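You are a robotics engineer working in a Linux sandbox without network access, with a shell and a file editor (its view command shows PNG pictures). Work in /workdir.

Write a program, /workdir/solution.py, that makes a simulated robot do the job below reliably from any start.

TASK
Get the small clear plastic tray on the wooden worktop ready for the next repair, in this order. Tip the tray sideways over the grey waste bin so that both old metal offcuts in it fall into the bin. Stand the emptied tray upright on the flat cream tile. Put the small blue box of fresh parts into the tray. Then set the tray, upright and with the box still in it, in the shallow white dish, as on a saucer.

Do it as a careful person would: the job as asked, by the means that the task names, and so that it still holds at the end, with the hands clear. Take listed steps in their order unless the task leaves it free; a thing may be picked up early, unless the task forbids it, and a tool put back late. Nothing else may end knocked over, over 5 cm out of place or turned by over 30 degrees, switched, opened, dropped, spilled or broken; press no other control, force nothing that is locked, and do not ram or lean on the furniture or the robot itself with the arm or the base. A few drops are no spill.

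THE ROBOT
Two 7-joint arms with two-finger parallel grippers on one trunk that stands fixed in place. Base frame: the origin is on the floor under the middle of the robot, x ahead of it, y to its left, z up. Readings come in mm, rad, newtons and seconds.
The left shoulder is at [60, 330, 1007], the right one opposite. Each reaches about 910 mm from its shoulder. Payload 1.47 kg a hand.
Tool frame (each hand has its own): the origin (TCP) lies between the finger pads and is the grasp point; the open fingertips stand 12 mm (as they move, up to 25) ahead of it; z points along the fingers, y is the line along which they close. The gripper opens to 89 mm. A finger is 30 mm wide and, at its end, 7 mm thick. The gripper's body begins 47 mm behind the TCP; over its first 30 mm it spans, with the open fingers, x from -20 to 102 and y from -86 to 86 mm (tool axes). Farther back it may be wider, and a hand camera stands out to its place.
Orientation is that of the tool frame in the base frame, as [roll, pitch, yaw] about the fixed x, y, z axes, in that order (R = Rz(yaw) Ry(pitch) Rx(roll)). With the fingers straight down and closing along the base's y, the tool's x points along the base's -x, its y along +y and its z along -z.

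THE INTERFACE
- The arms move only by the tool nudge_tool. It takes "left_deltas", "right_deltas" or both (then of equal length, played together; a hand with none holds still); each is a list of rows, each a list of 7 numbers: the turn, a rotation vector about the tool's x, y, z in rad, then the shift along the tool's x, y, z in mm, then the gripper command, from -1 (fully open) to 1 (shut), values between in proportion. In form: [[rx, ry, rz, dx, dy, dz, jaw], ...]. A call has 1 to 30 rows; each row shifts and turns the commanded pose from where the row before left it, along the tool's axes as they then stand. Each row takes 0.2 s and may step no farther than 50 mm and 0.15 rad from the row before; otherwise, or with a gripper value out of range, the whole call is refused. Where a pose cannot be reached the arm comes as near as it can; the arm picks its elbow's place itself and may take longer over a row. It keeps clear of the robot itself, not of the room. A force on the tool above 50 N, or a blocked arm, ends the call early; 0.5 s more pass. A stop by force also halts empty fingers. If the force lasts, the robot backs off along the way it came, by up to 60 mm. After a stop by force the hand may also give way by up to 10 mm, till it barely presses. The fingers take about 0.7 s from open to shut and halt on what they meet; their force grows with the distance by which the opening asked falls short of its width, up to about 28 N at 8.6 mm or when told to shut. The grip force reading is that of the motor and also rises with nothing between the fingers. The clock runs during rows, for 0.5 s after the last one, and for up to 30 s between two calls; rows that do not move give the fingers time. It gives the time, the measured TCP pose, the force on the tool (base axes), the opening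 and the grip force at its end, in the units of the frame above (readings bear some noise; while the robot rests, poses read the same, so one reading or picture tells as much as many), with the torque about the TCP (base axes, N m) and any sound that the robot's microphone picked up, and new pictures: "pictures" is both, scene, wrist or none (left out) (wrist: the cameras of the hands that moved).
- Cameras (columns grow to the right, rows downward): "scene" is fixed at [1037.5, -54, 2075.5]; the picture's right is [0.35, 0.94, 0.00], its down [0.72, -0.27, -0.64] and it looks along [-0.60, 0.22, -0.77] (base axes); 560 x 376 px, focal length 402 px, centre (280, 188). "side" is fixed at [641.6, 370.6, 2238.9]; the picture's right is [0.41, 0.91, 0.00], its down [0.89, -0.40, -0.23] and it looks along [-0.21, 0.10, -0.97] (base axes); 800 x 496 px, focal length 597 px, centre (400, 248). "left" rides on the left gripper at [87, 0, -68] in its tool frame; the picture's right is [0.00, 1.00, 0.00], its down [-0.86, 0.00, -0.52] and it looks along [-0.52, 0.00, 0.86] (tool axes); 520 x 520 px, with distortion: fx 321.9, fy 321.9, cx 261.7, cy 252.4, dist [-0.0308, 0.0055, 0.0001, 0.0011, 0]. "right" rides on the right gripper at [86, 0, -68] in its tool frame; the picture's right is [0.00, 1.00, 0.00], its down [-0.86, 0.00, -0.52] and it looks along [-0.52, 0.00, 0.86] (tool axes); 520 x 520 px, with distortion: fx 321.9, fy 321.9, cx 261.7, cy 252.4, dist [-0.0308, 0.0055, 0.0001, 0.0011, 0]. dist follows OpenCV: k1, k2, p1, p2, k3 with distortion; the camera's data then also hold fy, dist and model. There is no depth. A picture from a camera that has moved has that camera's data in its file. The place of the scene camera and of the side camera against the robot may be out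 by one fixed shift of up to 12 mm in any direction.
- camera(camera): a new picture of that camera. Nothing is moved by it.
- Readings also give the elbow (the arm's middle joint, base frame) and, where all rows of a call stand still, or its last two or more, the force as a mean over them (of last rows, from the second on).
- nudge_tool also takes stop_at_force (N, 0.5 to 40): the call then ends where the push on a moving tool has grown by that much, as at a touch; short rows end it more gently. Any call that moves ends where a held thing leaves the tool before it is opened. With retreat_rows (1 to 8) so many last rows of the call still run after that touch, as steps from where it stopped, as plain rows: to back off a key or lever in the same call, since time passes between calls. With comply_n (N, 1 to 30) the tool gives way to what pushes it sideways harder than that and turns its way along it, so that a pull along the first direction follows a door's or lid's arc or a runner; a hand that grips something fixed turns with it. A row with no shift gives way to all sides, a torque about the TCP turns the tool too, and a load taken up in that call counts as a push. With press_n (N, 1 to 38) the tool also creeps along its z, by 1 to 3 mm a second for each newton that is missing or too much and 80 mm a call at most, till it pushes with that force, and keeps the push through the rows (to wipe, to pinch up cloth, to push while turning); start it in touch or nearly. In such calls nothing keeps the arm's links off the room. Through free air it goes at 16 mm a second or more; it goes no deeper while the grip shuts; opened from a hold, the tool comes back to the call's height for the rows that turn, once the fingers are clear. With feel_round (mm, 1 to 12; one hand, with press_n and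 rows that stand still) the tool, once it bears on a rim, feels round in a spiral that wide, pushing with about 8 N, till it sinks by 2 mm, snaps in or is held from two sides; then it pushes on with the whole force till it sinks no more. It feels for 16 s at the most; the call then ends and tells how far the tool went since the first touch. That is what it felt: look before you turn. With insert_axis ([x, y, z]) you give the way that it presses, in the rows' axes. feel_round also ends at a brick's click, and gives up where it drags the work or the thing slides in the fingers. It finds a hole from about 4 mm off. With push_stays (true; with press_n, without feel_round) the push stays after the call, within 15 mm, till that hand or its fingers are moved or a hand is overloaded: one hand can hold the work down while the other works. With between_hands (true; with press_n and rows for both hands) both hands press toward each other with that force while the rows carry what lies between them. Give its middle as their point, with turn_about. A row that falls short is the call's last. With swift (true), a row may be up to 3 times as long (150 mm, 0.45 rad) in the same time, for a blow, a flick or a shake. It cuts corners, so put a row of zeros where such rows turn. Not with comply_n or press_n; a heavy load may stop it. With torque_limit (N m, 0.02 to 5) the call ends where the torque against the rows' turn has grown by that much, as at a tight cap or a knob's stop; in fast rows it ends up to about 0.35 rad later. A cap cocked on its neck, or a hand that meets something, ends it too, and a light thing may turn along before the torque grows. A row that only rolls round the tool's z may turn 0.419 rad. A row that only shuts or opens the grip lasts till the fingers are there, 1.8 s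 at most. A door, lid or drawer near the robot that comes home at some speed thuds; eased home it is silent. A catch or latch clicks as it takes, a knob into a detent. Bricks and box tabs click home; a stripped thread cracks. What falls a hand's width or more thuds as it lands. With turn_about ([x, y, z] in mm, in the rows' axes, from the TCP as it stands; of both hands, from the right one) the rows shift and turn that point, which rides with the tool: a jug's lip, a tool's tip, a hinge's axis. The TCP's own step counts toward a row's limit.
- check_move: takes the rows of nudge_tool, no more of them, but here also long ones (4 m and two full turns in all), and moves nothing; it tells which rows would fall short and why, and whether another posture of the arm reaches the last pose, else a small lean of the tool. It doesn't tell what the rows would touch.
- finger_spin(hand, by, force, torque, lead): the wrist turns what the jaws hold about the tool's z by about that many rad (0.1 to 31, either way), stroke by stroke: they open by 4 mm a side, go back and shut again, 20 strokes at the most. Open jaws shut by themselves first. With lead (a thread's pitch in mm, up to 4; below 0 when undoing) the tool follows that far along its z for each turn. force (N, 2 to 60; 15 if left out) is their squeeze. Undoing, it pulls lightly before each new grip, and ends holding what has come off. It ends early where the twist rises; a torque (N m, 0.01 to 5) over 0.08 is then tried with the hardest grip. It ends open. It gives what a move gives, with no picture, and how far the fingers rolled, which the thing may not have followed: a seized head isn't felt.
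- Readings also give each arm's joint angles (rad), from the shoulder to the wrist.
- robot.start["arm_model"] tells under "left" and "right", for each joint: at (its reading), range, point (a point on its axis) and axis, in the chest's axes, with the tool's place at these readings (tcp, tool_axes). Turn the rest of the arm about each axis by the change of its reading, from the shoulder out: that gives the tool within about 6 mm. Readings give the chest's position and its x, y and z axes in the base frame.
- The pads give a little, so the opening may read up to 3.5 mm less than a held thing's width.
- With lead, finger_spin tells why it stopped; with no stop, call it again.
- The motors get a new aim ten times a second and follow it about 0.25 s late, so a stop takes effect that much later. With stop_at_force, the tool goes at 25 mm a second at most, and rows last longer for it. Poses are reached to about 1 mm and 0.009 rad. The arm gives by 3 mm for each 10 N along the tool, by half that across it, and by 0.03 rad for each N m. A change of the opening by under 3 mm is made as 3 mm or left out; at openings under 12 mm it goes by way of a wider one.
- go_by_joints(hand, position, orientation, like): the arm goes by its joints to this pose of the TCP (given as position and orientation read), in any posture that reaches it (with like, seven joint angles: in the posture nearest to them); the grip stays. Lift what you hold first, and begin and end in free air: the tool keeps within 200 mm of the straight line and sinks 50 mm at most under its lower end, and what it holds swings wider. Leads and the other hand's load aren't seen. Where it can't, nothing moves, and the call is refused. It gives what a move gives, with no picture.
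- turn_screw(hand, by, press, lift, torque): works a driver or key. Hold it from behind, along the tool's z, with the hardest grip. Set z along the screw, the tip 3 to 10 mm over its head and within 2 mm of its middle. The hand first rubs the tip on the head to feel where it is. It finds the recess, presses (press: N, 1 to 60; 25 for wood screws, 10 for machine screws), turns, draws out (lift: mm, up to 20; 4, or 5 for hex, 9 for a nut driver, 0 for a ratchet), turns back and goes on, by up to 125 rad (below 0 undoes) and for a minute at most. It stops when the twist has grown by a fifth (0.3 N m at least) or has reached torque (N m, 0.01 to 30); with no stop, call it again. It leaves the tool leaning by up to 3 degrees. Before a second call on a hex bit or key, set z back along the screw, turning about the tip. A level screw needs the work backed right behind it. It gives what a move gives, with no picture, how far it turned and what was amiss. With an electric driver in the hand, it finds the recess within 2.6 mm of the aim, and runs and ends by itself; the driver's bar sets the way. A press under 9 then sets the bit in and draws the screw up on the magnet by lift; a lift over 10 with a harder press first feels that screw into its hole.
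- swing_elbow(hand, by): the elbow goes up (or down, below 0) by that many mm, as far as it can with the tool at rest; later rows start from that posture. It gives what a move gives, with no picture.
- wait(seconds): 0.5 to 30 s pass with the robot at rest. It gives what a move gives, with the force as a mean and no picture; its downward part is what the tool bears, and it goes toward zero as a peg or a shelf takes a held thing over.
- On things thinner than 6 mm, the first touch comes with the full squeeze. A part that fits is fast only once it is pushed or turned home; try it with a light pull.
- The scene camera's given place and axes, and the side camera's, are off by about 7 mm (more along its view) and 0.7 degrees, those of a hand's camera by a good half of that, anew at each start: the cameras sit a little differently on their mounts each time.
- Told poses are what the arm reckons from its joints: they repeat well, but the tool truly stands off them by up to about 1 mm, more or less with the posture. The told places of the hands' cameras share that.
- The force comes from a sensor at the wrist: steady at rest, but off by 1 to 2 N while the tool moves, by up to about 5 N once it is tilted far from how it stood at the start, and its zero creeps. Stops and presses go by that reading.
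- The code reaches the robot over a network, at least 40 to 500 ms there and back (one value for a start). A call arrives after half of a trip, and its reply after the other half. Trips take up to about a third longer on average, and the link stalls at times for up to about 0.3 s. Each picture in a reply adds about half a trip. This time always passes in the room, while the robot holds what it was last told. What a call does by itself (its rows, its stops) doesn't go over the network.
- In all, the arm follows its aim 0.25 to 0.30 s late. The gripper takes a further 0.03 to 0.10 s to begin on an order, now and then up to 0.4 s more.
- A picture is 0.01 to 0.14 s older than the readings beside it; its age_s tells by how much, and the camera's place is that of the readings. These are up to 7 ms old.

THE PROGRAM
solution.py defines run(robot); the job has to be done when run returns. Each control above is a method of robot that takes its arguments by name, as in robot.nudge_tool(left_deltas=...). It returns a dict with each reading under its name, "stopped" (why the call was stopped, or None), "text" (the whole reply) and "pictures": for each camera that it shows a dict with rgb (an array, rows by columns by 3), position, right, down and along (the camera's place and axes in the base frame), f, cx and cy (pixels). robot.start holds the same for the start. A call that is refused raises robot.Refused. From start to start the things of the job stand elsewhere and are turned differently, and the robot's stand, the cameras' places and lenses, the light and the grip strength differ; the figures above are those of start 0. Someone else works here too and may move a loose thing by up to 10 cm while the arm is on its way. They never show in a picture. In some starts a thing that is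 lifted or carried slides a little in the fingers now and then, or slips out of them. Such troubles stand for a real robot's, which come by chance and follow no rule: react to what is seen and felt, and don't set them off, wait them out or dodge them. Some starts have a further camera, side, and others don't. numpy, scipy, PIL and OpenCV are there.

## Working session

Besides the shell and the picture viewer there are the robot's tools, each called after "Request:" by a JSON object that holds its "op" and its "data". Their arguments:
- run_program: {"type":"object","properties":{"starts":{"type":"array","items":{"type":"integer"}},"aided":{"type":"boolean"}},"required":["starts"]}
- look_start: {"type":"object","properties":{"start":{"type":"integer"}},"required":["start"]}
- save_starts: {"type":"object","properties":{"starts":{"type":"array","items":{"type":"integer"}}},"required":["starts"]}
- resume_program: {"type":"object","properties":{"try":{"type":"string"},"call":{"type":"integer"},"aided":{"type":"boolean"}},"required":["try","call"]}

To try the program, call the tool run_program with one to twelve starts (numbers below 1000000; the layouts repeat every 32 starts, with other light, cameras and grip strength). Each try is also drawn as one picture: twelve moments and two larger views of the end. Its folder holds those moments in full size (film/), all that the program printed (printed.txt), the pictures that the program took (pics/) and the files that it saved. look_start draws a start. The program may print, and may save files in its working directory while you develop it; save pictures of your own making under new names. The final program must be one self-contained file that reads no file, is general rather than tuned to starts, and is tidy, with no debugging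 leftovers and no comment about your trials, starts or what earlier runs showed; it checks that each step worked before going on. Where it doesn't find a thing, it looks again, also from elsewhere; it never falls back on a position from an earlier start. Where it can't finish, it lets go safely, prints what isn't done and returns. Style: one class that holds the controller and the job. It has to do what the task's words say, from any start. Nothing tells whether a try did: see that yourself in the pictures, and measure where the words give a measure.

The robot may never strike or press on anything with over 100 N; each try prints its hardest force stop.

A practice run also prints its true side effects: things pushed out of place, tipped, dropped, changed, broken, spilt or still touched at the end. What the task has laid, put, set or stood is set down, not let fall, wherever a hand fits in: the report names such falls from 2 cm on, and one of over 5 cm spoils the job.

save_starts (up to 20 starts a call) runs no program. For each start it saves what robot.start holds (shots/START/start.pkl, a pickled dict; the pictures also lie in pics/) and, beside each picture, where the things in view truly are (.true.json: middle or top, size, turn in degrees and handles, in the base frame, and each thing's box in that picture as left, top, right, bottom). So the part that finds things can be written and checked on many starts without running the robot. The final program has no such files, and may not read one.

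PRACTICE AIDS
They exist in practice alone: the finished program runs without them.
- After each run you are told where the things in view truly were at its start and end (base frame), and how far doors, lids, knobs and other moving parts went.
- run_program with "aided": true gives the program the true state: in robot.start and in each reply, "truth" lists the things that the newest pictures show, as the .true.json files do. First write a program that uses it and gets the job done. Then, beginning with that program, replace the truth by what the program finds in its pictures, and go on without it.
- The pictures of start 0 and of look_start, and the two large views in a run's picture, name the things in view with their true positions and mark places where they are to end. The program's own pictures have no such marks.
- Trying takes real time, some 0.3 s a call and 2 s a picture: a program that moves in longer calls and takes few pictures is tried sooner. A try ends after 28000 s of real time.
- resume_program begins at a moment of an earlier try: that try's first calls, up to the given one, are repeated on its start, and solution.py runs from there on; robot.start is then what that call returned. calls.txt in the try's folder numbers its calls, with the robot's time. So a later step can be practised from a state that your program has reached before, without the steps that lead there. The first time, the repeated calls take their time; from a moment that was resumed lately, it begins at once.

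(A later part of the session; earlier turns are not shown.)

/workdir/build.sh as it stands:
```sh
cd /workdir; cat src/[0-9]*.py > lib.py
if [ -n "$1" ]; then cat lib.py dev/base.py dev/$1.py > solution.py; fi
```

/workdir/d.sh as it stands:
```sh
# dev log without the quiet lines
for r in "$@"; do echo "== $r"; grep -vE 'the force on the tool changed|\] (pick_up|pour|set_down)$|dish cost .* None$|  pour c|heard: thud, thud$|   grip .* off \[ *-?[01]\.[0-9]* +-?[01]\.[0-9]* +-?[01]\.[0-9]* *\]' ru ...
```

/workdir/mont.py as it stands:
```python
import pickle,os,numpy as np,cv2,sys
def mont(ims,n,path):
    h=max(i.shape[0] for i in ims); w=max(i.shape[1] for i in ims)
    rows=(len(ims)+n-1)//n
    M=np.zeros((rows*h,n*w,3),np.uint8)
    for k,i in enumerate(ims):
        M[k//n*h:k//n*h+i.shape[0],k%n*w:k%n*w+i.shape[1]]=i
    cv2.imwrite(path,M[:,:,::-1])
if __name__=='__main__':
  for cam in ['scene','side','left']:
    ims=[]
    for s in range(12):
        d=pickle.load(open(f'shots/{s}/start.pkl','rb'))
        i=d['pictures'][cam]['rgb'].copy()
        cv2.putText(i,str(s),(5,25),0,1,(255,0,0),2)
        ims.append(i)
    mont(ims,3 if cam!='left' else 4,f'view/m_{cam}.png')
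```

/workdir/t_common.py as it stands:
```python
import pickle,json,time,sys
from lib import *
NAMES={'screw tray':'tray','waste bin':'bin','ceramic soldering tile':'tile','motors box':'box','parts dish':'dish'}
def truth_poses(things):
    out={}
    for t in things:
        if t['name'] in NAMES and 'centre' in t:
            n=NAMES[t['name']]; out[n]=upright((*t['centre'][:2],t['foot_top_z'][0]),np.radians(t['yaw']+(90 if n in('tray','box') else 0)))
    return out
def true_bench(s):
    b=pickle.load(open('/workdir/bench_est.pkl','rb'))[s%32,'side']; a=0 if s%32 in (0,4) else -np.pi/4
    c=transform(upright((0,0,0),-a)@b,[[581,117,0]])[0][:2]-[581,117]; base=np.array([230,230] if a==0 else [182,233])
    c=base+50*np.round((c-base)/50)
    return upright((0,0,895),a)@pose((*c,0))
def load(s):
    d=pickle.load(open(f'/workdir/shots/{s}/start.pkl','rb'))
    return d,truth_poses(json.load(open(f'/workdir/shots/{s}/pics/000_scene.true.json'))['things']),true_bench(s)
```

Request:
{"op": "run_program", "data": {"starts": [78,2,104,80,73,20], "aided": true}}

```text
start 78: the program ran to its end; ended at 165 s after 132 calls; force stops 0; side effects: none; picture: runs/041_start78/film.png
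truly, at the start (base frame, mm): screw tray middle [653.0, -177.0, 904.0], turned -145.0 degrees; waste bin middle [539.0, 116.0, 1030.0], turned -49.0 degrees; ceramic soldering tile middle [703.0, -14.0, 901.0], turned -44.0 degrees; motors box middle [765.0, 71.0, 912.0], turned -154.0 degrees; screw tray top [653.0, -177.0, 899.0], turned -145.0 degrees; parts dish middle [868.0, -127.0, 903.0], turned 135.0 degrees
truly, at the end (base frame, mm): screw tray middle [871.0, -131.0, 908.0], turned -135.0 degrees; waste bin middle [539.0, 116.0, 1030.0], turned -49.0 degrees; ceramic soldering tile middle [703.0, -14.0, 901.0], turned -44.0 degrees; motors box middle [878.0, -138.0, 920.0], turned -133.0 degrees; screw tray top [871.0, -131.0, 903.0], turned -135.0 degrees; parts dish middle [868.0, -127.0, 903.0], turned 135.0 degrees
truly, parts that move: cameras drawer slides from 0 (shut) to 130 (open) mm: 0 at the start, 0 to 0 on the way, 0 at the end; motors drawer slides from 0 (shut) to 130 (open) mm: 0 at the start, 0 to 0 on the way, 0 at the end; shields drawer slides from 0 (shut) to 130 (open) mm: 0 at the start, 0 to 0 on the way, 0 at the end; grey cupboard drawer slides from 0 (shut) to 475 (open) mm: 0 at the start, 0 to 0 on the way, 0 at the end; kitchen scale tare button slides from 0 (shut) to 2 (open) mm: -0 at the start, -0 to -0 on the way, -0 at the end; boards drawer slides from 0 (shut) to 130 (open) mm: 0 at the start, 0 to 0 on the way, 0 at the end; picks drawer slides from 0 (shut) to 130 (open) mm: 0 at the start, 0 to 0 on the way, 0 at the end; tested drawer slides from 0 (shut) to 130 (open) mm: 0 at the start, 0 to 0 on the way, 0 at the end
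The job is done.

start 2: the program ran to its end; ended at 256 s after 177 calls; force stops 0; side effects: none; picture: runs/041_start2/film.png
truly, at the start (base frame, mm): screw tray middle [906.0, -142.0, 904.0], turned 64.0 degrees; waste bin middle [518.0, 39.0, 1030.0], turned 55.0 degrees; ceramic soldering tile middle [799.0, -307.0, 901.0], turned 67.0 degrees; motors box middle [627.0, -139.0, 912.0], turned 153.0 degrees; screw tray top [906.0, -142.0, 899.0], turned 64.0 degrees; parts dish middle [789.0, -52.0, 903.0], turned -35.0 degrees; masking tape middle [731.0, 259.0, 907.0], turned 45.0 degrees
truly, at the end (base frame, mm): screw tray middle [784.0, -48.0, 908.0], turned -126.0 degrees; waste bin middle [518.0, 39.0, 1030.0], turned 55.0 degrees; ceramic soldering tile middle [799.0, -307.0, 901.0], turned 67.0 degrees; motors box middle [776.0, -41.0, 920.0], turned -127.0 degrees; screw tray top [784.0, -48.0, 903.0], turned -126.0 degrees; parts dish middle [789.0, -52.0, 903.0], turned -35.0 degrees; masking tape middle [731.0, 259.0, 907.0], turned 45.0 degrees
truly, parts that move: cameras drawer slides from 0 (shut) to 130 (open) mm: 0 at the start, 0 to 0 on the way, 0 at the end; motors drawer slides from 0 (shut) to 130 (open) mm: 0 at the start, 0 to 0 on the way, 0 at the end; shields drawer slides from 0 (shut) to 130 (open) mm: 0 at the start, 0 to 0 on the way, 0 at the end; kitchen scale tare button slides from 0 (shut) to 2 (open) mm: -0 at the start, -0 to -0 on the way, -0 at the end; boards drawer slides from 0 (shut) to 130 (open) mm: 0 at the start, 0 to 0 on the way, 0 at the end; picks drawer slides from 0 (shut) to 130 (open) mm: 0 at the start, 0 to 0 on the way, 0 at the end; tested drawer slides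 from 0 (shut) to 130 (open) mm: 0 at the start, 0 to 0 on the way, 0 at the end; grey cupboard drawer slides from 0 (shut) to 475 (open) mm: 0 at the start, 0 to 0 on the way, 0 at the end
The job is done.

start 104: the program ran to its end; ended at 160 s after 141 calls; force stops 0; side effects: none; picture: runs/041_start104/film.png
truly, at the start (base frame, mm): screw tray middle [645.0, -139.0, 904.0], turned 31.0 degrees; waste bin middle [523.0, 25.0, 1030.0], turned 34.0 degrees; ceramic soldering tile middle [698.0, -320.0, 901.0], turned 45.0 degrees; motors box middle [904.0, -167.0, 912.0], turned 30.0 degrees; screw tray top [645.0, -139.0, 899.0], turned 31.0 degrees; parts dish middle [786.0, -201.0, 903.0], turned -138.0 degrees; cable box middle [831.0, 173.0, 1337.0], turned -42.0 degrees; masking tape middle [684.0, 161.0, 907.0], turned 45.0 degrees
truly, at the end (base frame, mm): screw tray middle [786.0, -201.0, 908.0], turned -49.0 degrees; waste bin middle [523.0, 25.0, 1030.0], turned 34.0 degrees; ceramic soldering tile middle [698.0, -320.0, 901.0], turned 45.0 degrees; motors box middle [785.0, -202.0, 920.0], turned -48.0 degrees; screw tray top [786.0, -201.0, 903.0], turned -49.0 degrees; parts dish middle [786.0, -201.0, 903.0], turned -138.0 degrees; cable box middle [831.0, 173.0, 1337.0], turned -42.0 degrees; masking tape middle [684.0, 161.0, 907.0], turned 45.0 degrees
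truly, parts that move: cameras drawer slides from 0 (shut) to 130 (open) mm: 0 at the start, 0 to 0 on the way, 0 at the end; kitchen scale tare button slides from 0 (shut) to 2 (open) mm: -0 at the start, -0 to -0 on the way, -0 at the end; motors drawer slides from 0 (shut) to 130 (open) mm: 0 at the start, 0 to 0 on the way, 0 at the end; shields drawer slides from 0 (shut) to 130 (open) mm: 0 at the start, 0 to 0 on the way, 0 at the end; boards drawer slides from 0 (shut) to 130 (open) mm: 0 at the start, 0 to 0 on the way, 0 at the end; picks drawer slides from 0 (shut) to 130 (open) mm: 0 at the start, 0 to 0 on the way, 0 at the end; tested drawer slides from 0 (shut) to 130 (open) mm: 0 at the start, 0 to 0 on the way, 0 at the end; grey cupboard drawer slides from 0 (shut) to 475 (open) mm: 0 at the start, 0 to 0 on the way, 0 at the end
The job is done.

start 80: the program ran to its end; ended at 199 s after 177 calls; force stops 0; side effects: none; picture: runs/041_start80/film.png
truly, at the start (base frame, mm): screw tray middle [699.0, -83.0, 904.0], turned -11.0 degrees; waste bin middle [575.0, 110.0, 1030.0], turned -39.0 degrees; ceramic soldering tile middle [754.0, -265.0, 901.0], turned 120.0 degrees; motors box middle [767.0, 43.0, 912.0], turned 71.0 degrees; screw tray top [699.0, -83.0, 899.0], turned -11.0 degrees; parts dish middle [876.0, -129.0, 903.0], turned 59.0 degrees
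truly, at the end (base frame, mm): screw tray middle [845.0, -117.0, 908.0], turned 157.0 degrees; waste bin middle [575.0, 110.0, 1030.0], turned -40.0 degrees; ceramic soldering tile middle [754.0, -265.0, 901.0], turned 120.0 degrees; motors box middle [850.0, -106.0, 920.0], turned -23.0 degrees; screw tray top [845.0, -117.0, 903.0], turned 157.0 degrees; parts dish middle [844.0, -121.0, 903.0], turned 67.0 degrees
truly, parts that move: cameras drawer slides from 0 (shut) to 130 (open) mm: 0 at the start, 0 to 0 on the way, 0 at the end; motors drawer slides from 0 (shut) to 130 (open) mm: 0 at the start, 0 to 0 on the way, 0 at the end; shields drawer slides from 0 (shut) to 130 (open) mm: 0 at the start, 0 to 0 on the way, 0 at the end; kitchen scale tare button slides from 0 (shut) to 2 (open) mm: -0 at the start, -0 to -0 on the way, -0 at the end; boards drawer slides from 0 (shut) to 130 (open) mm: 0 at the start, 0 to 0 on the way, 0 at the end; picks drawer slides from 0 (shut) to 130 (open) mm: 0 at the start, 0 to 0 on the way, 0 at the end; tested drawer slides from 0 (shut) to 130 (open) mm: 0 at the start, 0 to 0 on the way, 0 at the end; grey cupboard drawer slides from 0 (shut) to 475 (open) mm: 0 at the start, 0 to 0 on the way, 0 at the end
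The job is done.

start 73: the program ran to its end; ended at 198 s after 148 calls; force stops 0; side effects: none; picture: runs/041_start73/film.png
truly, at the start (base frame, mm): screw tray middle [630.0, -156.0, 904.0], turned -33.0 degrees; waste bin middle [602.0, 95.0, 1030.0], turned -48.0 degrees; metal offcut middle [638.0, -144.0, 900.0], turned -33.0 degrees; ceramic soldering tile middle [774.0, -218.0, 901.0], turned -86.0 degrees; motors box middle [735.0, -61.0, 912.0], turned 68.0 degrees; screw tray top [630.0, -156.0, 899.0], turned -33.0 degrees; parts dish middle [886.0, -95.0, 903.0], turned -178.0 degrees
truly, at the end (base frame, mm): screw tray middle [886.0, -97.0, 908.0], turned -89.0 degrees; waste bin middle [602.0, 95.0, 1030.0], turned -48.0 degrees; ceramic soldering tile middle [774.0, -219.0, 901.0], turned -86.0 degrees; motors box middle [875.0, -97.0, 920.0], turned 2.0 degrees; screw tray top [886.0, -97.0, 903.0], turned -89.0 degrees; parts dish middle [886.0, -95.0, 903.0], turned -179.0 degrees
truly, parts that move: cameras drawer slides from 0 (shut) to 130 (open) mm: 0 at the start, 0 to 0 on the way, 0 at the end; motors drawer slides from 0 (shut) to 130 (open) mm: 0 at the start, 0 to 0 on the way, 0 at the end; kitchen scale tare button slides from 0 (shut) to 2 (open) mm: -0 at the start, -0 to -0 on the way, -0 at the end; shields drawer slides from 0 (shut) to 130 (open) mm: 0 at the start, 0 to 0 on the way, 0 at the end; grey cupboard drawer slides from 0 (shut) to 475 (open) mm: 0 at the start, 0 to 0 on the way, 0 at the end; boards drawer slides from 0 (shut) to 130 (open) mm: 0 at the start, 0 to 0 on the way, 0 at the end; picks drawer slides from 0 (shut) to 130 (open) mm: 0 at the start, 0 to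 0 on the way, 0 at the end; tested drawer slides from 0 (shut) to 130 (open) mm: 0 at the start, 0 to 0 on the way, 0 at the end
The job is done.

start 20: the program ran to its end; ended at 248 s after 161 calls; force stops 0; side effects: none; picture: runs/041_start20/film.png
truly, at the start (base frame, mm): screw tray middle [625.0, -232.0, 904.0], turned 144.0 degrees; waste bin middle [550.0, 62.0, 1030.0], turned 75.0 degrees; metal offcut middle [616.0, -244.0, 900.0], turned 144.0 degrees; ceramic soldering tile middle [699.0, -155.0, 901.0], turned 124.0 degrees; motors box middle [844.0, -37.0, 912.0], turned 160.0 degrees; screw tray top [625.0, -232.0, 899.0], turned 144.0 degrees; parts dish middle [875.0, -134.0, 903.0], turned 48.0 degrees; cable box middle [831.0, 173.0, 1337.0], turned -42.0 degrees
truly, at the end (base frame, mm): screw tray middle [874.0, -136.0, 908.0], turned 137.0 degrees; waste bin middle [550.0, 62.0, 1030.0], turned 75.0 degrees; ceramic soldering tile middle [699.0, -155.0, 901.0], turned 124.0 degrees; motors box middle [871.0, -136.0, 920.0], turned 137.0 degrees; screw tray top [874.0, -136.0, 903.0], turned 137.0 degrees; parts dish middle [875.0, -134.0, 903.0], turned 48.0 degrees; cable box middle [831.0, 173.0, 1337.0], turned -42.0 degrees
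truly, parts that move: cameras drawer slides from 0 (shut) to 130 (open) mm: 0 at the start, 0 to 0 on the way, 0 at the end; motors drawer slides from 0 (shut) to 130 (open) mm: 0 at the start, 0 to 0 on the way, 0 at the end; shields drawer slides from 0 (shut) to 130 (open) mm: 0 at the start, 0 to 0 on the way, 0 at the end; boards drawer slides from 0 (shut) to 130 (open) mm: 0 at the start, 0 to 0 on the way, 0 at the end; grey cupboard drawer slides from 0 (shut) to 475 (open) mm: 0 at the start, 0 to 0 on the way, 0 at the end; picks drawer slides from 0 (shut) to 130 (open) mm: 0 at the start, 0 to 0 on the way, 0 at the end; kitchen scale tare button slides from 0 (shut) to 2 (open) mm: -0 at the start, -0 to -0 on the way, -0 at the end
The job is done.
```

```bash
cd /workdir; sh d.sh 041_78 041_2 041_104 041_80 041_73 041_20; echo; for s in 78 2 104 80 73 20; do python3 t_high.py 041_start$s 2>&1 | tail -3; done; cat t_high.py
```

```text
== 041_78
[11] look +dish; ERR dish [-4.2 -4.9 0. ] 0; +tile; +tray; +box
[11] tray->tilerw3l40 | [26] grip tray gap 2.8 off [2.9 0.1 0.3] 0 bias [-0. 0.1 0.1] 1 depth 12.2
[40] look slid tray [-0.3 2.3 -2.6] 1deg depth 13.7
[43] look slid tray [ 0.1 -1.7 3.1] 5deg depth 10.9
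[58] box->trayrw47l40s | [70] grip box gap 51.6 off [1.1 2.1 3.3] 3 bias [-0.4 -0.1 -2. ] 0 depth 13.2
[90] tray->dishrw3l40 | [132] END [] 164.5
== 041_2
[13] tray->Nonerw60l50s | [47] tray->tilerw60l60s | [75] SLID tray [-8.1 -0.1 3.6] in thing [-0.7 0.1 -8.9] t125.0 since grip 6.8 z1246 n7
[77] look slid tray [-3.2 0.5 5.1] 7deg depth 7.3
[99] box->trayrw47l40s | [134] tray->dishrw3l40 | [153] look slid tray [-0. -1.3 2.6] 4deg depth 9.8
[177] END [] 255.5
== 041_104
[11] look +dish; +tile; +tray; +box; ERR box [4.6 2.3 0. ] -4
[11] tray->tilerw60l40s | [20] look ERR box [4.6 2.3 0. ] -4
[23] look ERR box [4.6 2.3 0. ] -4
[30] look ERR box [4.6 2.3 0. ] -4
[33] look ERR box [4.6 2.3 0. ] -4
[36] look ERR box [4.6 2.3 0. ] -4
[41] look ERR box [4.6 2.3 0. ] -4
[42] SLID tray [-3.2 -0.6 3.4] in thing [-0.3 0.6 -4.7] t55.4 since grip 18.0 z1234 n6
[44] look ERR box [4.6 2.3 0. ] -4; slid tray [-0.9 0.8 6. ] 2deg depth 9.1
[47] look ERR box [4.1 2.6 0. ] -4
[48] SLID tray [-4. -0.6 4.3] in thing [-0.1 0.6 -5.8] t60.6 since grip 23.2 z983 n4
[50] look ERR box [4.1 2.6 0. ] -4; slid tray [-2.2 -0.6 3.2] 4deg depth 5.6
[58] box->trayrw47l50s-23 | [72] MOVED box [904.0, -167.0, 895.0] y120 -> [913.0, -160.0, 895.0] y96 pick_up
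[74] grip box gap 47.6 off [-11.1 -3.4 1.3] 9 bias [ 0.4 -0. -0.9] 1 depth 15.6
[94] tray->dishrw60l30s | [141] END [] 159.9
== 041_80
[11] dish cost 30.0 dish->None r w 3 l 40 s 0 c 8.3
[11] dish->Nonerw3l40 | [25] grip dish gap 3.1 off [-0.1 -2.1 0.2] 1 bias [ 0.2 -0.2 -0.6] 1 depth 10.3
[43] tray->tilerw60l40s | [66] nudge r n22 t80.7 heard: thud, thud, thud
[88] box->trayrw47l50s | [128] tray->dishrw3l40 | [177] END [] 199.3
== 041_73
[13] tray->tilerw60l40s | [62] box->trayrw47l30s | [97] tray->dishrw60l60s | [148] END [] 198.2
== 041_20
[7] tray->tilerw60l50s | [29] grip tray gap 60.1 off [-2.6 -1.7 -0.3] 0 bias [ 0.4 0. -0.8] 2 depth 16.2
[38] look slid tray [-2.8 -0.8 -1.1] 1deg depth 16.8
[59] box->trayrw47l60s | [79] LET GO box False
[79] NO CARRY
[86] box->trayrw47l50s-11 | [100] grip box gap 45.6 off [2.4 0. 1.5] 3 bias [-0. -0. -1.5] 0 depth 15.6
[122] tray->dishrw60l50s | [161] END [] 248.1

    slices_having_nans = np.isnan(arr[-1, ...])
                                  ~~~^^^^^^^^^
IndexError: index -1 is out of bounds for axis 0 with size 0
    slices_having_nans = np.isnan(arr[-1, ...])
                                  ~~~^^^^^^^^^
IndexError: index -1 is out of bounds for axis 0 with size 0
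    slices_having_nans = np.isnan(arr[-1, ...])
                                  ~~~^^^^^^^^^
IndexError: index -1 is out of bounds for axis 0 with size 0
    slices_having_nans = np.isnan(arr[-1, ...])
                                  ~~~^^^^^^^^^
IndexError: index -1 is out of bounds for axis 0 with size 0
    slices_having_nans = np.isnan(arr[-1, ...])
                                  ~~~^^^^^^^^^
IndexError: index -1 is out of bounds for axis 0 with size 0
    slices_having_nans = np.isnan(arr[-1, ...])
                                  ~~~^^^^^^^^^
IndexError: index -1 is out of bounds for axis 0 with size 0
from t_common import *
import glob
H={'box':[],'laden':[]}
for d in sorted(sum((glob.glob(f'runs/{p}_*') for p in sys.argv[1:]),[])):
    log=pickle.load(open(d+'/log.pkl','rb')); cur={'box':[],'laden':[]}
    for e in log[1:]:
        h=e[3]['held']
        if h and e[0]=='nudge_tool' and (h['name']=='box' or h['load'] is not None):
            z=(tool_pose(e[2],h['hand'])@inverse(h['grip']))[2,3]-895; cur['box' if h['name']=='box' else 'laden'].append(int(z))
    print(d[5:],cur['box'][:6],cur['laden'][:6])
    for k in H: H[k].append(max(cur[k],default=0))
for k in H: print(k,np.percentile(H[k],(10,50,90,100)))
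```

```bash
cd /workdir; python3 t_high.py 041; sh build.sh; cp lib.py solution.py; python3 -m pyflakes solution.py 2>&1 | head; awk 'length>120' solution.py | wc -l; grep -nE 'open\(|pickle|truth|TODO|start [0-9]|import ' solution.py; grep -c '^class ' solution.py; md5sum solution.py; cp solution.py final_c11.py
```

```text
041_start104 [61, 56, 55, 58, 58, 35] [74, 74, 73, 46, 46, 45]
041_start2 [63, 62, 57, 57, 58, 35] [75, 56, 42, 45, 46, 46]
041_start20 [62, 81, 81, 0, 60, 59] [74, 69, 46, 46, 45, 23]
041_start73 [63, 55, 57, 58, 57, 57] [75, 43, 45, 43, 46, 45]
041_start78 [60, 51, 57, 57, 58, 36] [74, 69, 66, 45, 47, 46]
041_start80 [63, 40, 55, 59, 57, 35] [75, 72, 66, 46, 45, 23]
box [60.5 63.  72.  81. ]
laden [74.  74.5 75.  75. ]
python3.13: No module named pyflakes
0
10:import itertools
11:from types import SimpleNamespace
13:import cv2
14:import numpy as np
15:from scipy.spatial.transform import Rotation
561:def room_to_open(world, tools, widths):
572:    fits[fits] = room_to_open(world, plans["end"][fits], plans["width"][fits]) > world.least
1973:            drop = np.argmax(np.minimum(room_to_open(world, ends, np.full(len(ends), held.width)), 21))
1
c8ccfcfb7caee83b06691f6602c9d0da  solution.py
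```

Request:
{"op": "run_program", "data": {"starts": [106,107,108,109,110,111,112,113,114,115,116,117]}}

```text
start 106: the program ran to its end; ended at 220 s after 144 calls; force stops 0; side effects: none; picture: runs/042_start106/film.png
truly, at the start (base frame, mm): screw tray middle [629.0, -72.0, 904.0], turned 87.0 degrees; waste bin middle [540.0, 152.0, 1030.0], turned -47.0 degrees; ceramic soldering tile middle [718.0, -207.0, 901.0], turned -40.0 degrees; motors box middle [690.0, 40.0, 912.0], turned 51.0 degrees; screw tray top [629.0, -72.0, 899.0], turned 87.0 degrees; parts dish middle [842.0, -91.0, 903.0], turned -60.0 degrees
truly, at the end (base frame, mm): screw tray middle [838.0, -85.0, 908.0], turned 29.0 degrees; waste bin middle [540.0, 152.0, 1030.0], turned -47.0 degrees; ceramic soldering tile middle [718.0, -207.0, 901.0], turned -40.0 degrees; motors box middle [832.0, -77.0, 920.0], turned 31.0 degrees; screw tray top [838.0, -85.0, 903.0], turned 29.0 degrees; parts dish middle [842.0, -92.0, 903.0], turned -60.0 degrees
truly, parts that move: cameras drawer slides from 0 (shut) to 130 (open) mm: 0 at the start, 0 to 0 on the way, 0 at the end; motors drawer slides from 0 (shut) to 130 (open) mm: 0 at the start, 0 to 0 on the way, 0 at the end; shields drawer slides from 0 (shut) to 130 (open) mm: 0 at the start, 0 to 0 on the way, 0 at the end; boards drawer slides from 0 (shut) to 130 (open) mm: 0 at the start, 0 to 0 on the way, 0 at the end; picks drawer slides from 0 (shut) to 130 (open) mm: 0 at the start, 0 to 0 on the way, 0 at the end; tested drawer slides from 0 (shut) to 130 (open) mm: 0 at the start, 0 to 0 on the way, 0 at the end; kitchen scale tare button slides from 0 (shut) to 2 (open) mm: -0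 at the start, -0 to -0 on the way, -0 at the end; grey cupboard drawer slides from 0 (shut) to 475 (open) mm: 0 at the start, 0 to 0 on the way, 0 at the end
The job is done.

start 107: the program ran to its end; ended at 215 s after 146 calls; force stops 0; side effects: none; picture: runs/042_start107/film.png
truly, at the start (base frame, mm): screw tray middle [684.0, -125.0, 904.0], turned -124.0 degrees; waste bin middle [580.0, 119.0, 1030.0], turned 143.0 degrees; ceramic soldering tile middle [722.0, -251.0, 901.0], turned 142.0 degrees; motors box middle [718.0, 1.0, 912.0], turned 57.0 degrees; screw tray top [684.0, -125.0, 899.0], turned -124.0 degrees; parts dish middle [872.0, -84.0, 903.0], turned 28.0 degrees; cable box middle [831.0, 244.0, 1337.0], turned -42.0 degrees
truly, at the end (base frame, mm): screw tray middle [870.0, -81.0, 908.0], turned -62.0 degrees; waste bin middle [580.0, 119.0, 1030.0], turned 143.0 degrees; ceramic soldering tile middle [722.0, -251.0, 901.0], turned 142.0 degrees; motors box middle [866.0, -84.0, 920.0], turned 116.0 degrees; screw tray top [870.0, -81.0, 903.0], turned -62.0 degrees; parts dish middle [872.0, -84.0, 903.0], turned 28.0 degrees; cable box middle [831.0, 244.0, 1337.0], turned -42.0 degrees
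truly, parts that move: cameras drawer slides from 0 (shut) to 130 (open) mm: 0 at the start, 0 to 0 on the way, 0 at the end; motors drawer slides from 0 (shut) to 130 (open) mm: 0 at the start, 0 to 0 on the way, 0 at the end; grey cupboard drawer slides from 0 (shut) to 475 (open) mm: 0 at the start, 0 to 0 on the way, 0 at the end; kitchen scale tare button slides from 0 (shut) to 2 (open) mm: -0 at the start, -0 to -0 on the way, -0 at the end; shields drawer slides from 0 (shut) to 130 (open) mm: 0 at the start, 0 to 0 on the way, 0 at the end; boards drawer slides from 0 (shut) to 130 (open) mm: 0 at the start, 0 to 0 on the way, 0 at the end; tested drawer slides from 0 (shut) to 130 (open) mm: 0 at the start, 0 to 0 on the way, 0 at the end; picks drawer slides from 0 (shut) to 130 (open) mm: 0 at the start, 0 to 0 on the way, 0 at the end
The job is done.

start 108: the program ran to its end; ended at 189 s after 143 calls; force stops 0; side effects: none; picture: runs/042_start108/film.png
truly, at the start (base frame, mm): screw tray middle [710.0, -1.0, 904.0], turned 100.0 degrees; waste bin middle [539.0, 132.0, 1030.0], turned -37.0 degrees; metal offcut middle [695.0, -4.0, 900.0], turned 100.0 degrees; ceramic soldering tile middle [720.0, -173.0, 901.0], turned 163.0 degrees; motors box middle [781.0, -62.0, 912.0], turned 150.0 degrees; screw tray top [710.0, -1.0, 899.0], turned 100.0 degrees; parts dish middle [877.0, -124.0, 903.0], turned -42.0 degrees
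truly, at the end (base frame, mm): screw tray middle [883.0, -128.0, 908.0], turned 49.0 degrees; waste bin middle [539.0, 132.0, 1030.0], turned -38.0 degrees; ceramic soldering tile middle [720.0, -173.0, 901.0], turned 163.0 degrees; motors box middle [891.0, -135.0, 920.0], turned 140.0 degrees; screw tray top [883.0, -128.0, 903.0], turned 49.0 degrees; parts dish middle [877.0, -124.0, 903.0], turned -42.0 degrees
truly, parts that move: cameras drawer slides from 0 (shut) to 130 (open) mm: 0 at the start, 0 to 0 on the way, 0 at the end; motors drawer slides from 0 (shut) to 130 (open) mm: 0 at the start, 0 to 0 on the way, 0 at the end; kitchen scale tare button slides from 0 (shut) to 2 (open) mm: -0 at the start, -0 to -0 on the way, -0 at the end; shields drawer slides from 0 (shut) to 130 (open) mm: 0 at the start, 0 to 0 on the way, 0 at the end; boards drawer slides from 0 (shut) to 130 (open) mm: 0 at the start, 0 to 0 on the way, 0 at the end; grey cupboard drawer slides from 0 (shut) to 475 (open) mm: 0 at the start, 0 to 0 on the way, 0 at the end; picks drawer slides from 0 (shut) to 130 (open) mm: 0 at the start, 0 to 0 on the way, 0 at the end; tested drawer slides from 0 (shut) to 130 (open) mm: 0 at the start, 0 to 0 on the way, 0 at the end
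The job is done.

start 109: the program ran to its end; ended at 310 s after 204 calls; force stops 0; side effects: none; picture: runs/042_start109/film.png
truly, at the start (base frame, mm): screw tray middle [741.0, -66.0, 904.0], turned -39.0 degrees; waste bin middle [498.0, 88.0, 1030.0], turned -55.0 degrees; ceramic soldering tile middle [646.0, -167.0, 901.0], turned 4.0 degrees; motors box middle [731.0, 58.0, 912.0], turned -144.0 degrees; screw tray top [741.0, -66.0, 899.0], turned -39.0 degrees; parts dish middle [847.0, -132.0, 903.0], turned -173.0 degrees
truly, at the end (base frame, mm): screw tray middle [847.0, -131.0, 908.0], turned -85.0 degrees; waste bin middle [498.0, 88.0, 1030.0], turned -55.0 degrees; ceramic soldering tile middle [646.0, -167.0, 901.0], turned 4.0 degrees; motors box middle [833.0, -135.0, 920.0], turned -86.0 degrees; screw tray top [847.0, -131.0, 903.0], turned -85.0 degrees; parts dish middle [847.0, -132.0, 903.0], turned -173.0 degrees
truly, parts that move: cameras drawer slides from 0 (shut) to 130 (open) mm: 0 at the start, 0 to 0 on the way, 0 at the end; motors drawer slides from 0 (shut) to 130 (open) mm: 0 at the start, 0 to 0 on the way, 0 at the end; boards drawer slides from 0 (shut) to 130 (open) mm: 0 at the start, 0 to 0 on the way, 0 at the end; shields drawer slides from 0 (shut) to 130 (open) mm: 0 at the start, 0 to 0 on the way, 0 at the end; picks drawer slides from 0 (shut) to 130 (open) mm: 0 at the start, 0 to 0 on the way, 0 at the end; kitchen scale tare button slides from 0 (shut) to 2 (open) mm: -0 at the start, -0 to -0 on the way, -0 at the end; tested drawer slides from 0 (shut) to 130 (open) mm: 0 at the start, 0 to 0 on the way, 0 at the end; grey cupboard drawer slides from 0 (shut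) to 475 (open) mm: 0 at the start, 0 to 0 on the way, 0 at the end
The job is done.

start 110: the program ran to its end; ended at 162 s after 135 calls; force stops 0; side effects: none; picture: runs/042_start110/film.png
truly, at the start (base frame, mm): screw tray middle [653.0, -177.0, 904.0], turned -145.0 degrees; waste bin middle [539.0, 116.0, 1030.0], turned -49.0 degrees; ceramic soldering tile middle [703.0, -14.0, 901.0], turned -44.0 degrees; motors box middle [765.0, 71.0, 912.0], turned -154.0 degrees; screw tray top [653.0, -177.0, 899.0], turned -145.0 degrees; parts dish middle [868.0, -127.0, 903.0], turned 135.0 degrees
truly, at the end (base frame, mm): screw tray middle [872.0, -130.0, 908.0], turned -135.0 degrees; waste bin middle [539.0, 116.0, 1030.0], turned -49.0 degrees; ceramic soldering tile middle [703.0, -14.0, 901.0], turned -44.0 degrees; motors box middle [879.0, -138.0, 920.0], turned -135.0 degrees; screw tray top [872.0, -130.0, 903.0], turned -135.0 degrees; parts dish middle [868.0, -127.0, 903.0], turned 135.0 degrees
truly, parts that move: cameras drawer slides from 0 (shut) to 130 (open) mm: 0 at the start, 0 to 0 on the way, 0 at the end; motors drawer slides from 0 (shut) to 130 (open) mm: 0 at the start, 0 to 0 on the way, 0 at the end; shields drawer slides from 0 (shut) to 130 (open) mm: 0 at the start, 0 to 0 on the way, 0 at the end; kitchen scale tare button slides from 0 (shut) to 2 (open) mm: -0 at the start, -0 to -0 on the way, -0 at the end; boards drawer slides from 0 (shut) to 130 (open) mm: 0 at the start, 0 to 0 on the way, 0 at the end; grey cupboard drawer slides from 0 (shut) to 475 (open) mm: 0 at the start, 0 to 0 on the way, 0 at the end; picks drawer slides from 0 (shut) to 130 (open) mm: 0 at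 the start, 0 to 0 on the way, 0 at the end; tested drawer slides from 0 (shut) to 130 (open) mm: 0 at the start, 0 to 0 on the way, 0 at the end
The job is done.

start 111: the program ran to its end; ended at 554 s after 391 calls; force stops 0; side effects: none; picture: runs/042_start111/film.png
truly, at the start (base frame, mm): screw tray middle [620.0, -101.0, 904.0], turned 97.0 degrees; waste bin middle [518.0, 67.0, 1030.0], turned 43.0 degrees; ceramic soldering tile middle [712.0, -183.0, 901.0], turned 49.0 degrees; motors box middle [672.0, 166.0, 912.0], turned -89.0 degrees; screw tray top [620.0, -101.0, 899.0], turned 97.0 degrees; parts dish middle [833.0, -124.0, 903.0], turned 143.0 degrees
truly, at the end (base frame, mm): screw tray middle [836.0, -128.0, 908.0], turned 53.0 degrees; waste bin middle [518.0, 67.0, 1030.0], turned 43.0 degrees; ceramic soldering tile middle [712.0, -183.0, 901.0], turned 49.0 degrees; motors box middle [843.0, -133.0, 920.0], turned -127.0 degrees; screw tray top [836.0, -128.0, 903.0], turned 53.0 degrees; parts dish middle [833.0, -124.0, 903.0], turned 143.0 degrees
truly, parts that move: cameras drawer slides from 0 (shut) to 130 (open) mm: 0 at the start, 0 to 0 on the way, 0 at the end; motors drawer slides from 0 (shut) to 130 (open) mm: 0 at the start, 0 to 0 on the way, 0 at the end; kitchen scale tare button slides from 0 (shut) to 2 (open) mm: -0 at the start, -0 to -0 on the way, -0 at the end; grey cupboard drawer slides from 0 (shut) to 475 (open) mm: 0 at the start, 0 to 0 on the way, 0 at the end; shields drawer slides from 0 (shut) to 130 (open) mm: 0 at the start, 0 to 0 on the way, 0 at the end; boards drawer slides from 0 (shut) to 130 (open) mm: 0 at the start, 0 to 0 on the way, 0 at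 the end; tested drawer slides from 0 (shut) to 130 (open) mm: 0 at the start, 0 to 0 on the way, 0 at the end; picks drawer slides from 0 (shut) to 130 (open) mm: 0 at the start, 0 to 0 on the way, 0 at the end
The job is done.

start 112: the program ran to its end; ended at 191 s after 175 calls; force stops 0; side effects: none; picture: runs/042_start112/film.png
truly, at the start (base frame, mm): screw tray middle [699.0, -83.0, 904.0], turned -11.0 degrees; waste bin middle [575.0, 110.0, 1030.0], turned -39.0 degrees; ceramic soldering tile middle [754.0, -265.0, 901.0], turned 120.0 degrees; motors box middle [767.0, 43.0, 912.0], turned 71.0 degrees; screw tray top [699.0, -83.0, 899.0], turned -11.0 degrees; parts dish middle [876.0, -129.0, 903.0], turned 59.0 degrees
truly, at the end (base frame, mm): screw tray middle [862.0, -91.0, 908.0], turned 170.0 degrees; waste bin middle [575.0, 110.0, 1030.0], turned -39.0 degrees; ceramic soldering tile middle [754.0, -265.0, 901.0], turned 120.0 degrees; motors box middle [863.0, -79.0, 920.0], turned -9.0 degrees; screw tray top [862.0, -91.0, 903.0], turned 170.0 degrees; parts dish middle [863.0, -95.0, 903.0], turned 81.0 degrees
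truly, parts that move: cameras drawer slides from 0 (shut) to 130 (open) mm: 0 at the start, 0 to 0 on the way, 0 at the end; motors drawer slides from 0 (shut) to 130 (open) mm: 0 at the start, 0 to 0 on the way, 0 at the end; grey cupboard drawer slides from 0 (shut) to 475 (open) mm: 0 at the start, 0 to 0 on the way, 0 at the end; kitchen scale tare button slides from 0 (shut) to 2 (open) mm: -0 at the start, -0 to -0 on the way, -0 at the end; shields drawer slides from 0 (shut) to 130 (open) mm: 0 at the start, 0 to 0 on the way, 0 at the end; boards drawer slides from 0 (shut) to 130 (open) mm: 0 at the start, 0 to 0 on the way, 0 at the end; picks drawer slides from 0 (shut) to 130 (open) mm: 0 at the start, 0 to 0 on the way, 0 at the end; tested drawer slides from 0 (shut) to 130 (open) mm: 0 at the start, 0 to 0 on the way, 0 at the end
The job is done.

start 113: the program ran to its end; ended at 168 s after 143 calls; force stops 0; side effects: none; picture: runs/042_start113/film.png
truly, at the start (base frame, mm): screw tray middle [607.0, -143.0, 904.0], turned 55.0 degrees; waste bin middle [537.0, 141.0, 1030.0], turned -48.0 degrees; ceramic soldering tile middle [704.0, -226.0, 901.0], turned 169.0 degrees; motors box middle [684.0, -28.0, 912.0], turned -99.0 degrees; screw tray top [607.0, -143.0, 899.0], turned 55.0 degrees; parts dish middle [773.0, -91.0, 903.0], turned -129.0 degrees
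truly, at the end (base frame, mm): screw tray middle [773.0, -89.0, 908.0], turned 138.0 degrees; waste bin middle [537.0, 141.0, 1030.0], turned -48.0 degrees; ceramic soldering tile middle [704.0, -226.0, 901.0], turned 169.0 degrees; motors box middle [771.0, -94.0, 920.0], turned -41.0 degrees; screw tray top [773.0, -89.0, 903.0], turned 138.0 degrees; parts dish middle [773.0, -91.0, 903.0], turned -129.0 degrees
truly, parts that move: cameras drawer slides from 0 (shut) to 130 (open) mm: 0 at the start, 0 to 0 on the way, 0 at the end; kitchen scale tare button slides from 0 (shut) to 2 (open) mm: -0 at the start, -0 to -0 on the way, -0 at the end; motors drawer slides from 0 (shut) to 130 (open) mm: 0 at the start, 0 to 0 on the way, 0 at the end; shields drawer slides from 0 (shut) to 130 (open) mm: 0 at the start, 0 to 0 on the way, 0 at the end; grey cupboard drawer slides from 0 (shut) to 475 (open) mm: 0 at the start, 0 to 0 on the way, 0 at the end; boards drawer slides from 0 (shut) to 130 (open) mm: 0 at the start, 0 to 0 on the way, 0 at the end; picks drawer slides from 0 (shut) to 130 (open) mm: 0 at the start, 0 to 0 on the way, 0 at the end; tested drawer slides from 0 (shut) to 130 (open) mm: 0 at the start, 0 to 0 on the way, 0 at the end
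The job is done.

start 114: the program ran to its end; ended at 172 s after 147 calls; force stops 0; side effects: none; picture: runs/042_start114/film.png
truly, at the start (base frame, mm): screw tray middle [643.0, -171.0, 904.0], turned -178.0 degrees; waste bin middle [466.0, 37.0, 1030.0], turned -52.0 degrees; ceramic soldering tile middle [714.0, -327.0, 901.0], turned 165.0 degrees; motors box middle [687.0, -78.0, 912.0], turned -96.0 degrees; screw tray top [643.0, -171.0, 899.0], turned -178.0 degrees; parts dish middle [783.0, -211.0, 903.0], turned 48.0 degrees
truly, at the end (base frame, mm): screw tray middle [784.0, -206.0, 908.0], turned 138.0 degrees; waste bin middle [466.0, 37.0, 1030.0], turned -52.0 degrees; ceramic soldering tile middle [714.0, -327.0, 901.0], turned 165.0 degrees; motors box middle [792.0, -200.0, 920.0], turned -42.0 degrees; screw tray top [784.0, -206.0, 903.0], turned 138.0 degrees; parts dish middle [783.0, -211.0, 903.0], turned 48.0 degrees
truly, parts that move: cameras drawer slides from 0 (shut) to 130 (open) mm: 0 at the start, 0 to 0 on the way, 0 at the end; motors drawer slides from 0 (shut) to 130 (open) mm: 0 at the start, 0 to 0 on the way, 0 at the end; kitchen scale tare button slides from 0 (shut) to 2 (open) mm: -0 at the start, -0 to -0 on the way, -0 at the end; shields drawer slides from 0 (shut) to 130 (open) mm: 0 at the start, 0 to 0 on the way, 0 at the end; boards drawer slides from 0 (shut) to 130 (open) mm: 0 at the start, 0 to 0 on the way, 0 at the end; grey cupboard drawer slides from 0 (shut) to 475 (open) mm: 0 at the start, 0 to 0 on the way, 0 at the end; picks drawer slides from 0 (shut) to 130 (open) mm: 0 at the start, 0 to 0 on the way, 0 at the end; tested drawer slides from 0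 (shut) to 130 (open) mm: 0 at the start, 0 to 0 on the way, 0 at the end
The job is done.

start 115: the program ran to its end; ended at 164 s after 142 calls; force stops 0; side effects: none; picture: runs/042_start115/film.png
truly, at the start (base frame, mm): screw tray middle [636.0, -142.0, 904.0], turned -70.0 degrees; waste bin middle [547.0, 78.0, 1030.0], turned 29.0 degrees; metal offcut middle [650.0, -137.0, 900.0], turned -70.0 degrees; metal offcut middle [622.0, -147.0, 900.0], turned -70.0 degrees; ceramic soldering tile middle [751.0, -249.0, 901.0], turned 31.0 degrees; motors box middle [704.0, -28.0, 912.0], turned -43.0 degrees; screw tray top [636.0, -142.0, 899.0], turned -70.0 degrees; parts dish middle [832.0, -74.0, 903.0], turned 137.0 degrees; cable box middle [795.0, 209.0, 1337.0], turned -42.0 degrees; masking tape middle [729.0, 276.0, 907.0], turned 45.0 degrees
truly, at the end (base frame, mm): screw tray middle [827.0, -71.0, 908.0], turned 47.0 degrees; waste bin middle [547.0, 78.0, 1030.0], turned 29.0 degrees; ceramic soldering tile middle [751.0, -249.0, 901.0], turned 31.0 degrees; motors box middle [825.0, -65.0, 920.0], turned 45.0 degrees; screw tray top [827.0, -71.0, 903.0], turned 47.0 degrees; parts dish middle [832.0, -74.0, 903.0], turned 137.0 degrees; cable box middle [795.0, 209.0, 1337.0], turned -42.0 degrees; masking tape middle [729.0, 276.0, 907.0], turned 45.0 degrees
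truly, parts that move: cameras drawer slides from 0 (shut) to 130 (open) mm: 0 at the start, 0 to 0 on the way, 0 at the end; motors drawer slides from 0 (shut) to 130 (open) mm: 0 at the start, 0 to 0 on the way, 0 at the end; kitchen scale tare button slides from 0 (shut) to 2 (open) mm: -0 at the start, -0 to -0 on the way, -0 at the end; grey cupboard drawer slides from 0 (shut) to 475 (open) mm: 0 at the start, 0 to 0 on the way, 0 at the end; shields drawer slides from 0 (shut) to 130 (open) mm: 0 at the start, 0 to 0 on the way, 0 at the end; picks drawer slides from 0 (shut) to 130 (open) mm: 0 at the start, 0 to 0 on the way, 0 at the end; tested drawer slides from 0 (shut) to 130 (open) mm: 0 at the start, 0 to 0 on the way, 0 at the end; boards drawer slides from 0 (shut) to 130 (open) mm: 0 at the start, 0 to 0 on the way, 0 at the end
The job is done.

start 116: the program ran to its end; ended at 152 s after 138 calls; force stops 0; side effects: none; picture: runs/042_start116/film.png
truly, at the start (base frame, mm): screw tray middle [625.0, -232.0, 904.0], turned 144.0 degrees; waste bin middle [550.0, 62.0, 1030.0], turned 75.0 degrees; metal offcut middle [616.0, -244.0, 900.0], turned 144.0 degrees; ceramic soldering tile middle [699.0, -155.0, 901.0], turned 124.0 degrees; motors box middle [844.0, -37.0, 912.0], turned 160.0 degrees; screw tray top [625.0, -232.0, 899.0], turned 144.0 degrees; parts dish middle [875.0, -134.0, 903.0], turned 48.0 degrees; cable box middle [831.0, 173.0, 1337.0], turned -42.0 degrees
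truly, at the end (base frame, mm): screw tray middle [870.0, -135.0, 908.0], turned 138.0 degrees; waste bin middle [550.0, 62.0, 1030.0], turned 75.0 degrees; ceramic soldering tile middle [699.0, -155.0, 901.0], turned 124.0 degrees; motors box middle [878.0, -125.0, 920.0], turned 138.0 degrees; screw tray top [870.0, -135.0, 903.0], turned 138.0 degrees; parts dish middle [875.0, -134.0, 903.0], turned 48.0 degrees; cable box middle [831.0, 173.0, 1337.0], turned -42.0 degrees
truly, parts that move: cameras drawer slides from 0 (shut) to 130 (open) mm: 0 at the start, 0 to 0 on the way, 0 at the end; motors drawer slides from 0 (shut) to 130 (open) mm: 0 at the start, 0 to 0 on the way, 0 at the end; kitchen scale tare button slides from 0 (shut) to 2 (open) mm: -0 at the start, -0 to -0 on the way, -0 at the end; shields drawer slides from 0 (shut) to 130 (open) mm: 0 at the start, 0 to 0 on the way, 0 at the end; grey cupboard drawer slides from 0 (shut) to 475 (open) mm: 0 at the start, 0 to 0 on the way, 0 at the end
The job is done.

start 117: the program ran to its end; ended at 208 s after 139 calls; force stops 0; side effects: none; picture: runs/042_start117/film.png
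truly, at the start (base frame, mm): screw tray middle [605.0, -51.0, 904.0], turned -106.0 degrees; waste bin middle [515.0, 122.0, 1030.0], turned 45.0 degrees; metal offcut middle [591.0, -47.0, 900.0], turned -106.0 degrees; ceramic soldering tile middle [678.0, -194.0, 901.0], turned 8.0 degrees; motors box middle [774.0, 2.0, 912.0], turned 141.0 degrees; screw tray top [605.0, -51.0, 899.0], turned -106.0 degrees; parts dish middle [808.0, -115.0, 903.0], turned 132.0 degrees
truly, at the end (base frame, mm): screw tray middle [811.0, -118.0, 908.0], turned -138.0 degrees; waste bin middle [515.0, 122.0, 1030.0], turned 45.0 degrees; ceramic soldering tile middle [678.0, -194.0, 901.0], turned 8.0 degrees; motors box middle [815.0, -123.0, 920.0], turned 43.0 degrees; screw tray top [811.0, -118.0, 903.0], turned -138.0 degrees; parts dish middle [807.0, -115.0, 903.0], turned 132.0 degrees
truly, parts that move: cameras drawer slides from 0 (shut) to 130 (open) mm: 0 at the start, 0 to 0 on the way, 0 at the end; motors drawer slides from 0 (shut) to 130 (open) mm: 0 at the start, 0 to 0 on the way, 0 at the end; kitchen scale tare button slides from 0 (shut) to 2 (open) mm: -0 at the start, -0 to -0 on the way, -0 at the end; grey cupboard drawer slides from 0 (shut) to 475 (open) mm: 0 at the start, 0 to 0 on the way, 0 at the end; shields drawer slides from 0 (shut) to 130 (open) mm: 0 at the start, 0 to 0 on the way, 0 at the end; picks drawer slides from 0 (shut) to 130 (open) mm: 0 at the start, 0 to 0 on the way, 0 at the end; boards drawer slides from 0 (shut) to 130 (open) mm: 0 at the start, 0 to 0 on the way, 0 at the end; tested drawer slides from 0 (shut) to 130 (open) mm: 0 at the start, 0 to 0 on the way, 0 at the end
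The job is done.
```

```bash
cd /workdir; cat t_poured.py; ls runs/042_start111 runs/042_start111/pics | head -30; head -c 2500 runs/042_start111/calls.txt
```

```text
import sys,glob,json,cv2,numpy as np
from mont import mont
ims=[]
for d in sorted(glob.glob(f'runs/{sys.argv[1]}_start*'),key=lambda d:int(d.split('start')[1])):
    F=[f for f in sorted(glob.glob(d+'/pics/*.json')) if '/000_' not in f]
    C=[l.split()[-1] for l in open(d+'/calls.txt')]; cams=[i for i,c in enumerate(C) if c=='camera']
    ks=[k for k in range(1,len(cams)) if cams[k]==cams[k-1]+1]
    print(d,len(F),len(cams),ks,[json.load(open(F[k]))['position'] for k in ks])
    for k,t in ((ks[0],'before'),(ks[-1]+1,f'after {len(ks)}')):
        im=cv2.imread(F[k][:-4]+'png')[:,:,::-1]; im=np.clip(im*(110/np.median(im))**.5,0,255).astype(np.uint8)
        im=cv2.resize(im[20:440,50:470],(300,300),interpolation=cv2.INTER_AREA); cv2.putText(im,d.split('start')[1]+' '+t,(3,15),0,.5,(255,0,255),1); ims.append(im)
mont(ims,6,'view/m.png')
runs/042_start111:
calls.txt
film
film.png
pics
printed.txt
solution.py

runs/042_start111/pics:
000_left.json
000_left.png
000_right.json
000_right.png
000_scene.json
000_scene.png
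000_side.json
000_side.png
002_scene.json
002_scene.png
004_scene.json
004_scene.png
006_scene.json
006_scene.png
008_scene.json
008_scene.png
010_scene.json
010_scene.png
012_scene.json
012_scene.png
013_right.json
1 2.8 s nudge_tool
2 3.2 s camera
3 5.5 s go_by_joints
4 5.9 s camera
5 8.2 s go_by_joints
6 8.6 s camera
7 10.9 s go_by_joints
8 11.3 s camera
9 13.6 s go_by_joints
10 13.9 s camera
11 16.2 s go_by_joints
12 16.5 s camera
13 17.1 s camera
14 20.6 s nudge_tool
15 21.2 s camera
16 23.3 s go_by_joints
17 23.7 s camera
18 25.4 s go_by_joints
19 25.8 s camera
20 27.6 s go_by_joints
21 27.9 s camera
22 28.6 s camera
23 31.0 s nudge_tool
24 31.4 s camera
25 33.2 s go_by_joints
26 33.5 s camera
27 35.4 s go_by_joints
28 35.7 s camera
29 36.4 s camera
30 37.8 s camera
31 40.1 s go_by_joints
32 40.5 s camera
33 42.8 s go_by_joints
34 43.1 s camera
35 45.5 s go_by_joints
36 45.8 s camera
37 48.1 s go_by_joints
38 49.5 s nudge_tool
39 49.9 s camera
40 52.1 s go_by_joints
41 52.5 s camera
42 54.9 s go_by_joints
43 55.2 s camera
44 57.5 s go_by_joints
45 57.9 s camera
46 60.2 s go_by_joints
47 60.6 s camera
48 62.9 s go_by_joints
49 63.3 s camera
50 64.0 s camera
51 65.6 s camera
52 67.9 s go_by_joints
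53 68.3 s camera
54 70.6 s go_by_joints
55 70.9 s camera
56 73.3 s go_by_joints
57 73.6 s camera
58 76.0 s go_by_joints
59 76.4 s camera
60 78.7 s go_by_joints
61 80.0 s nudge_tool
62 80.4 s camera
63 82.7 s go_by_joints
64 83.1 s camera
65 85.3 s go_by_joints
66 85.8 s camera
67 88.0 s go_by_joints
68 88.4 s camera
69 90.7 s go_by_joints
70 91.1 s camera
71 91.7 s camera
72 94.3 s nudge_tool
73 94.9 s camera
74 97.2 s go_by_joints
75 97.6 s camera
76 99.5 s go_by_joints
77 99.8 s camera
78 101.8 s go_by_joints
79 102.1 s camera
80 102.8 s camera
81 104.4 s camera
82 106.3 s go_by_joints
83 106.7 s camera
84 108.5 s go_by_joints
85 109.0 s camera
86 110.8 s go_by_joints
87 111.1 s camera
88 113.2 s go_by_joints
89 114.5 s nudge_tool
90 114.8 s camera
91 117.2 s go_by_joints
92 117.5 s camera
93 119.9 s go_by_joints
94 120.3 s camera
95 122.7 s go_by_joints
96 123.1 s camera
97 125.6 s go_by_joints
98 125.9 s camera
99 126.5 s camera
100 128.2 s camera
101 130.6 s go_by_joints
102 131.0 s camera
103 133.4 s go_by_joints
104 133.7 s camera
105 136.1 s go_by_joints
106 136.5 s camera
107 138.9 s go_by_joints
108 140.2 s nudge_tool
109 140.6 s camera
110 142.9 s go_by_joints
111 143.3 s camera
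112 145.6 s go_by_joints
113 146.0 s camera
114 148.4 s go_by_joints
115 148.7 s camera
116 151.2 s go_by_joints
117 151.5 s camera
118 153.9 s go_by_joints
119 154.3 s camera
120 154.9 s camera
121 157.7 s nudge_tool
122 158.1 s camera
123 160.3 s go_by_joints
124 160.7 s camera
125 1
```

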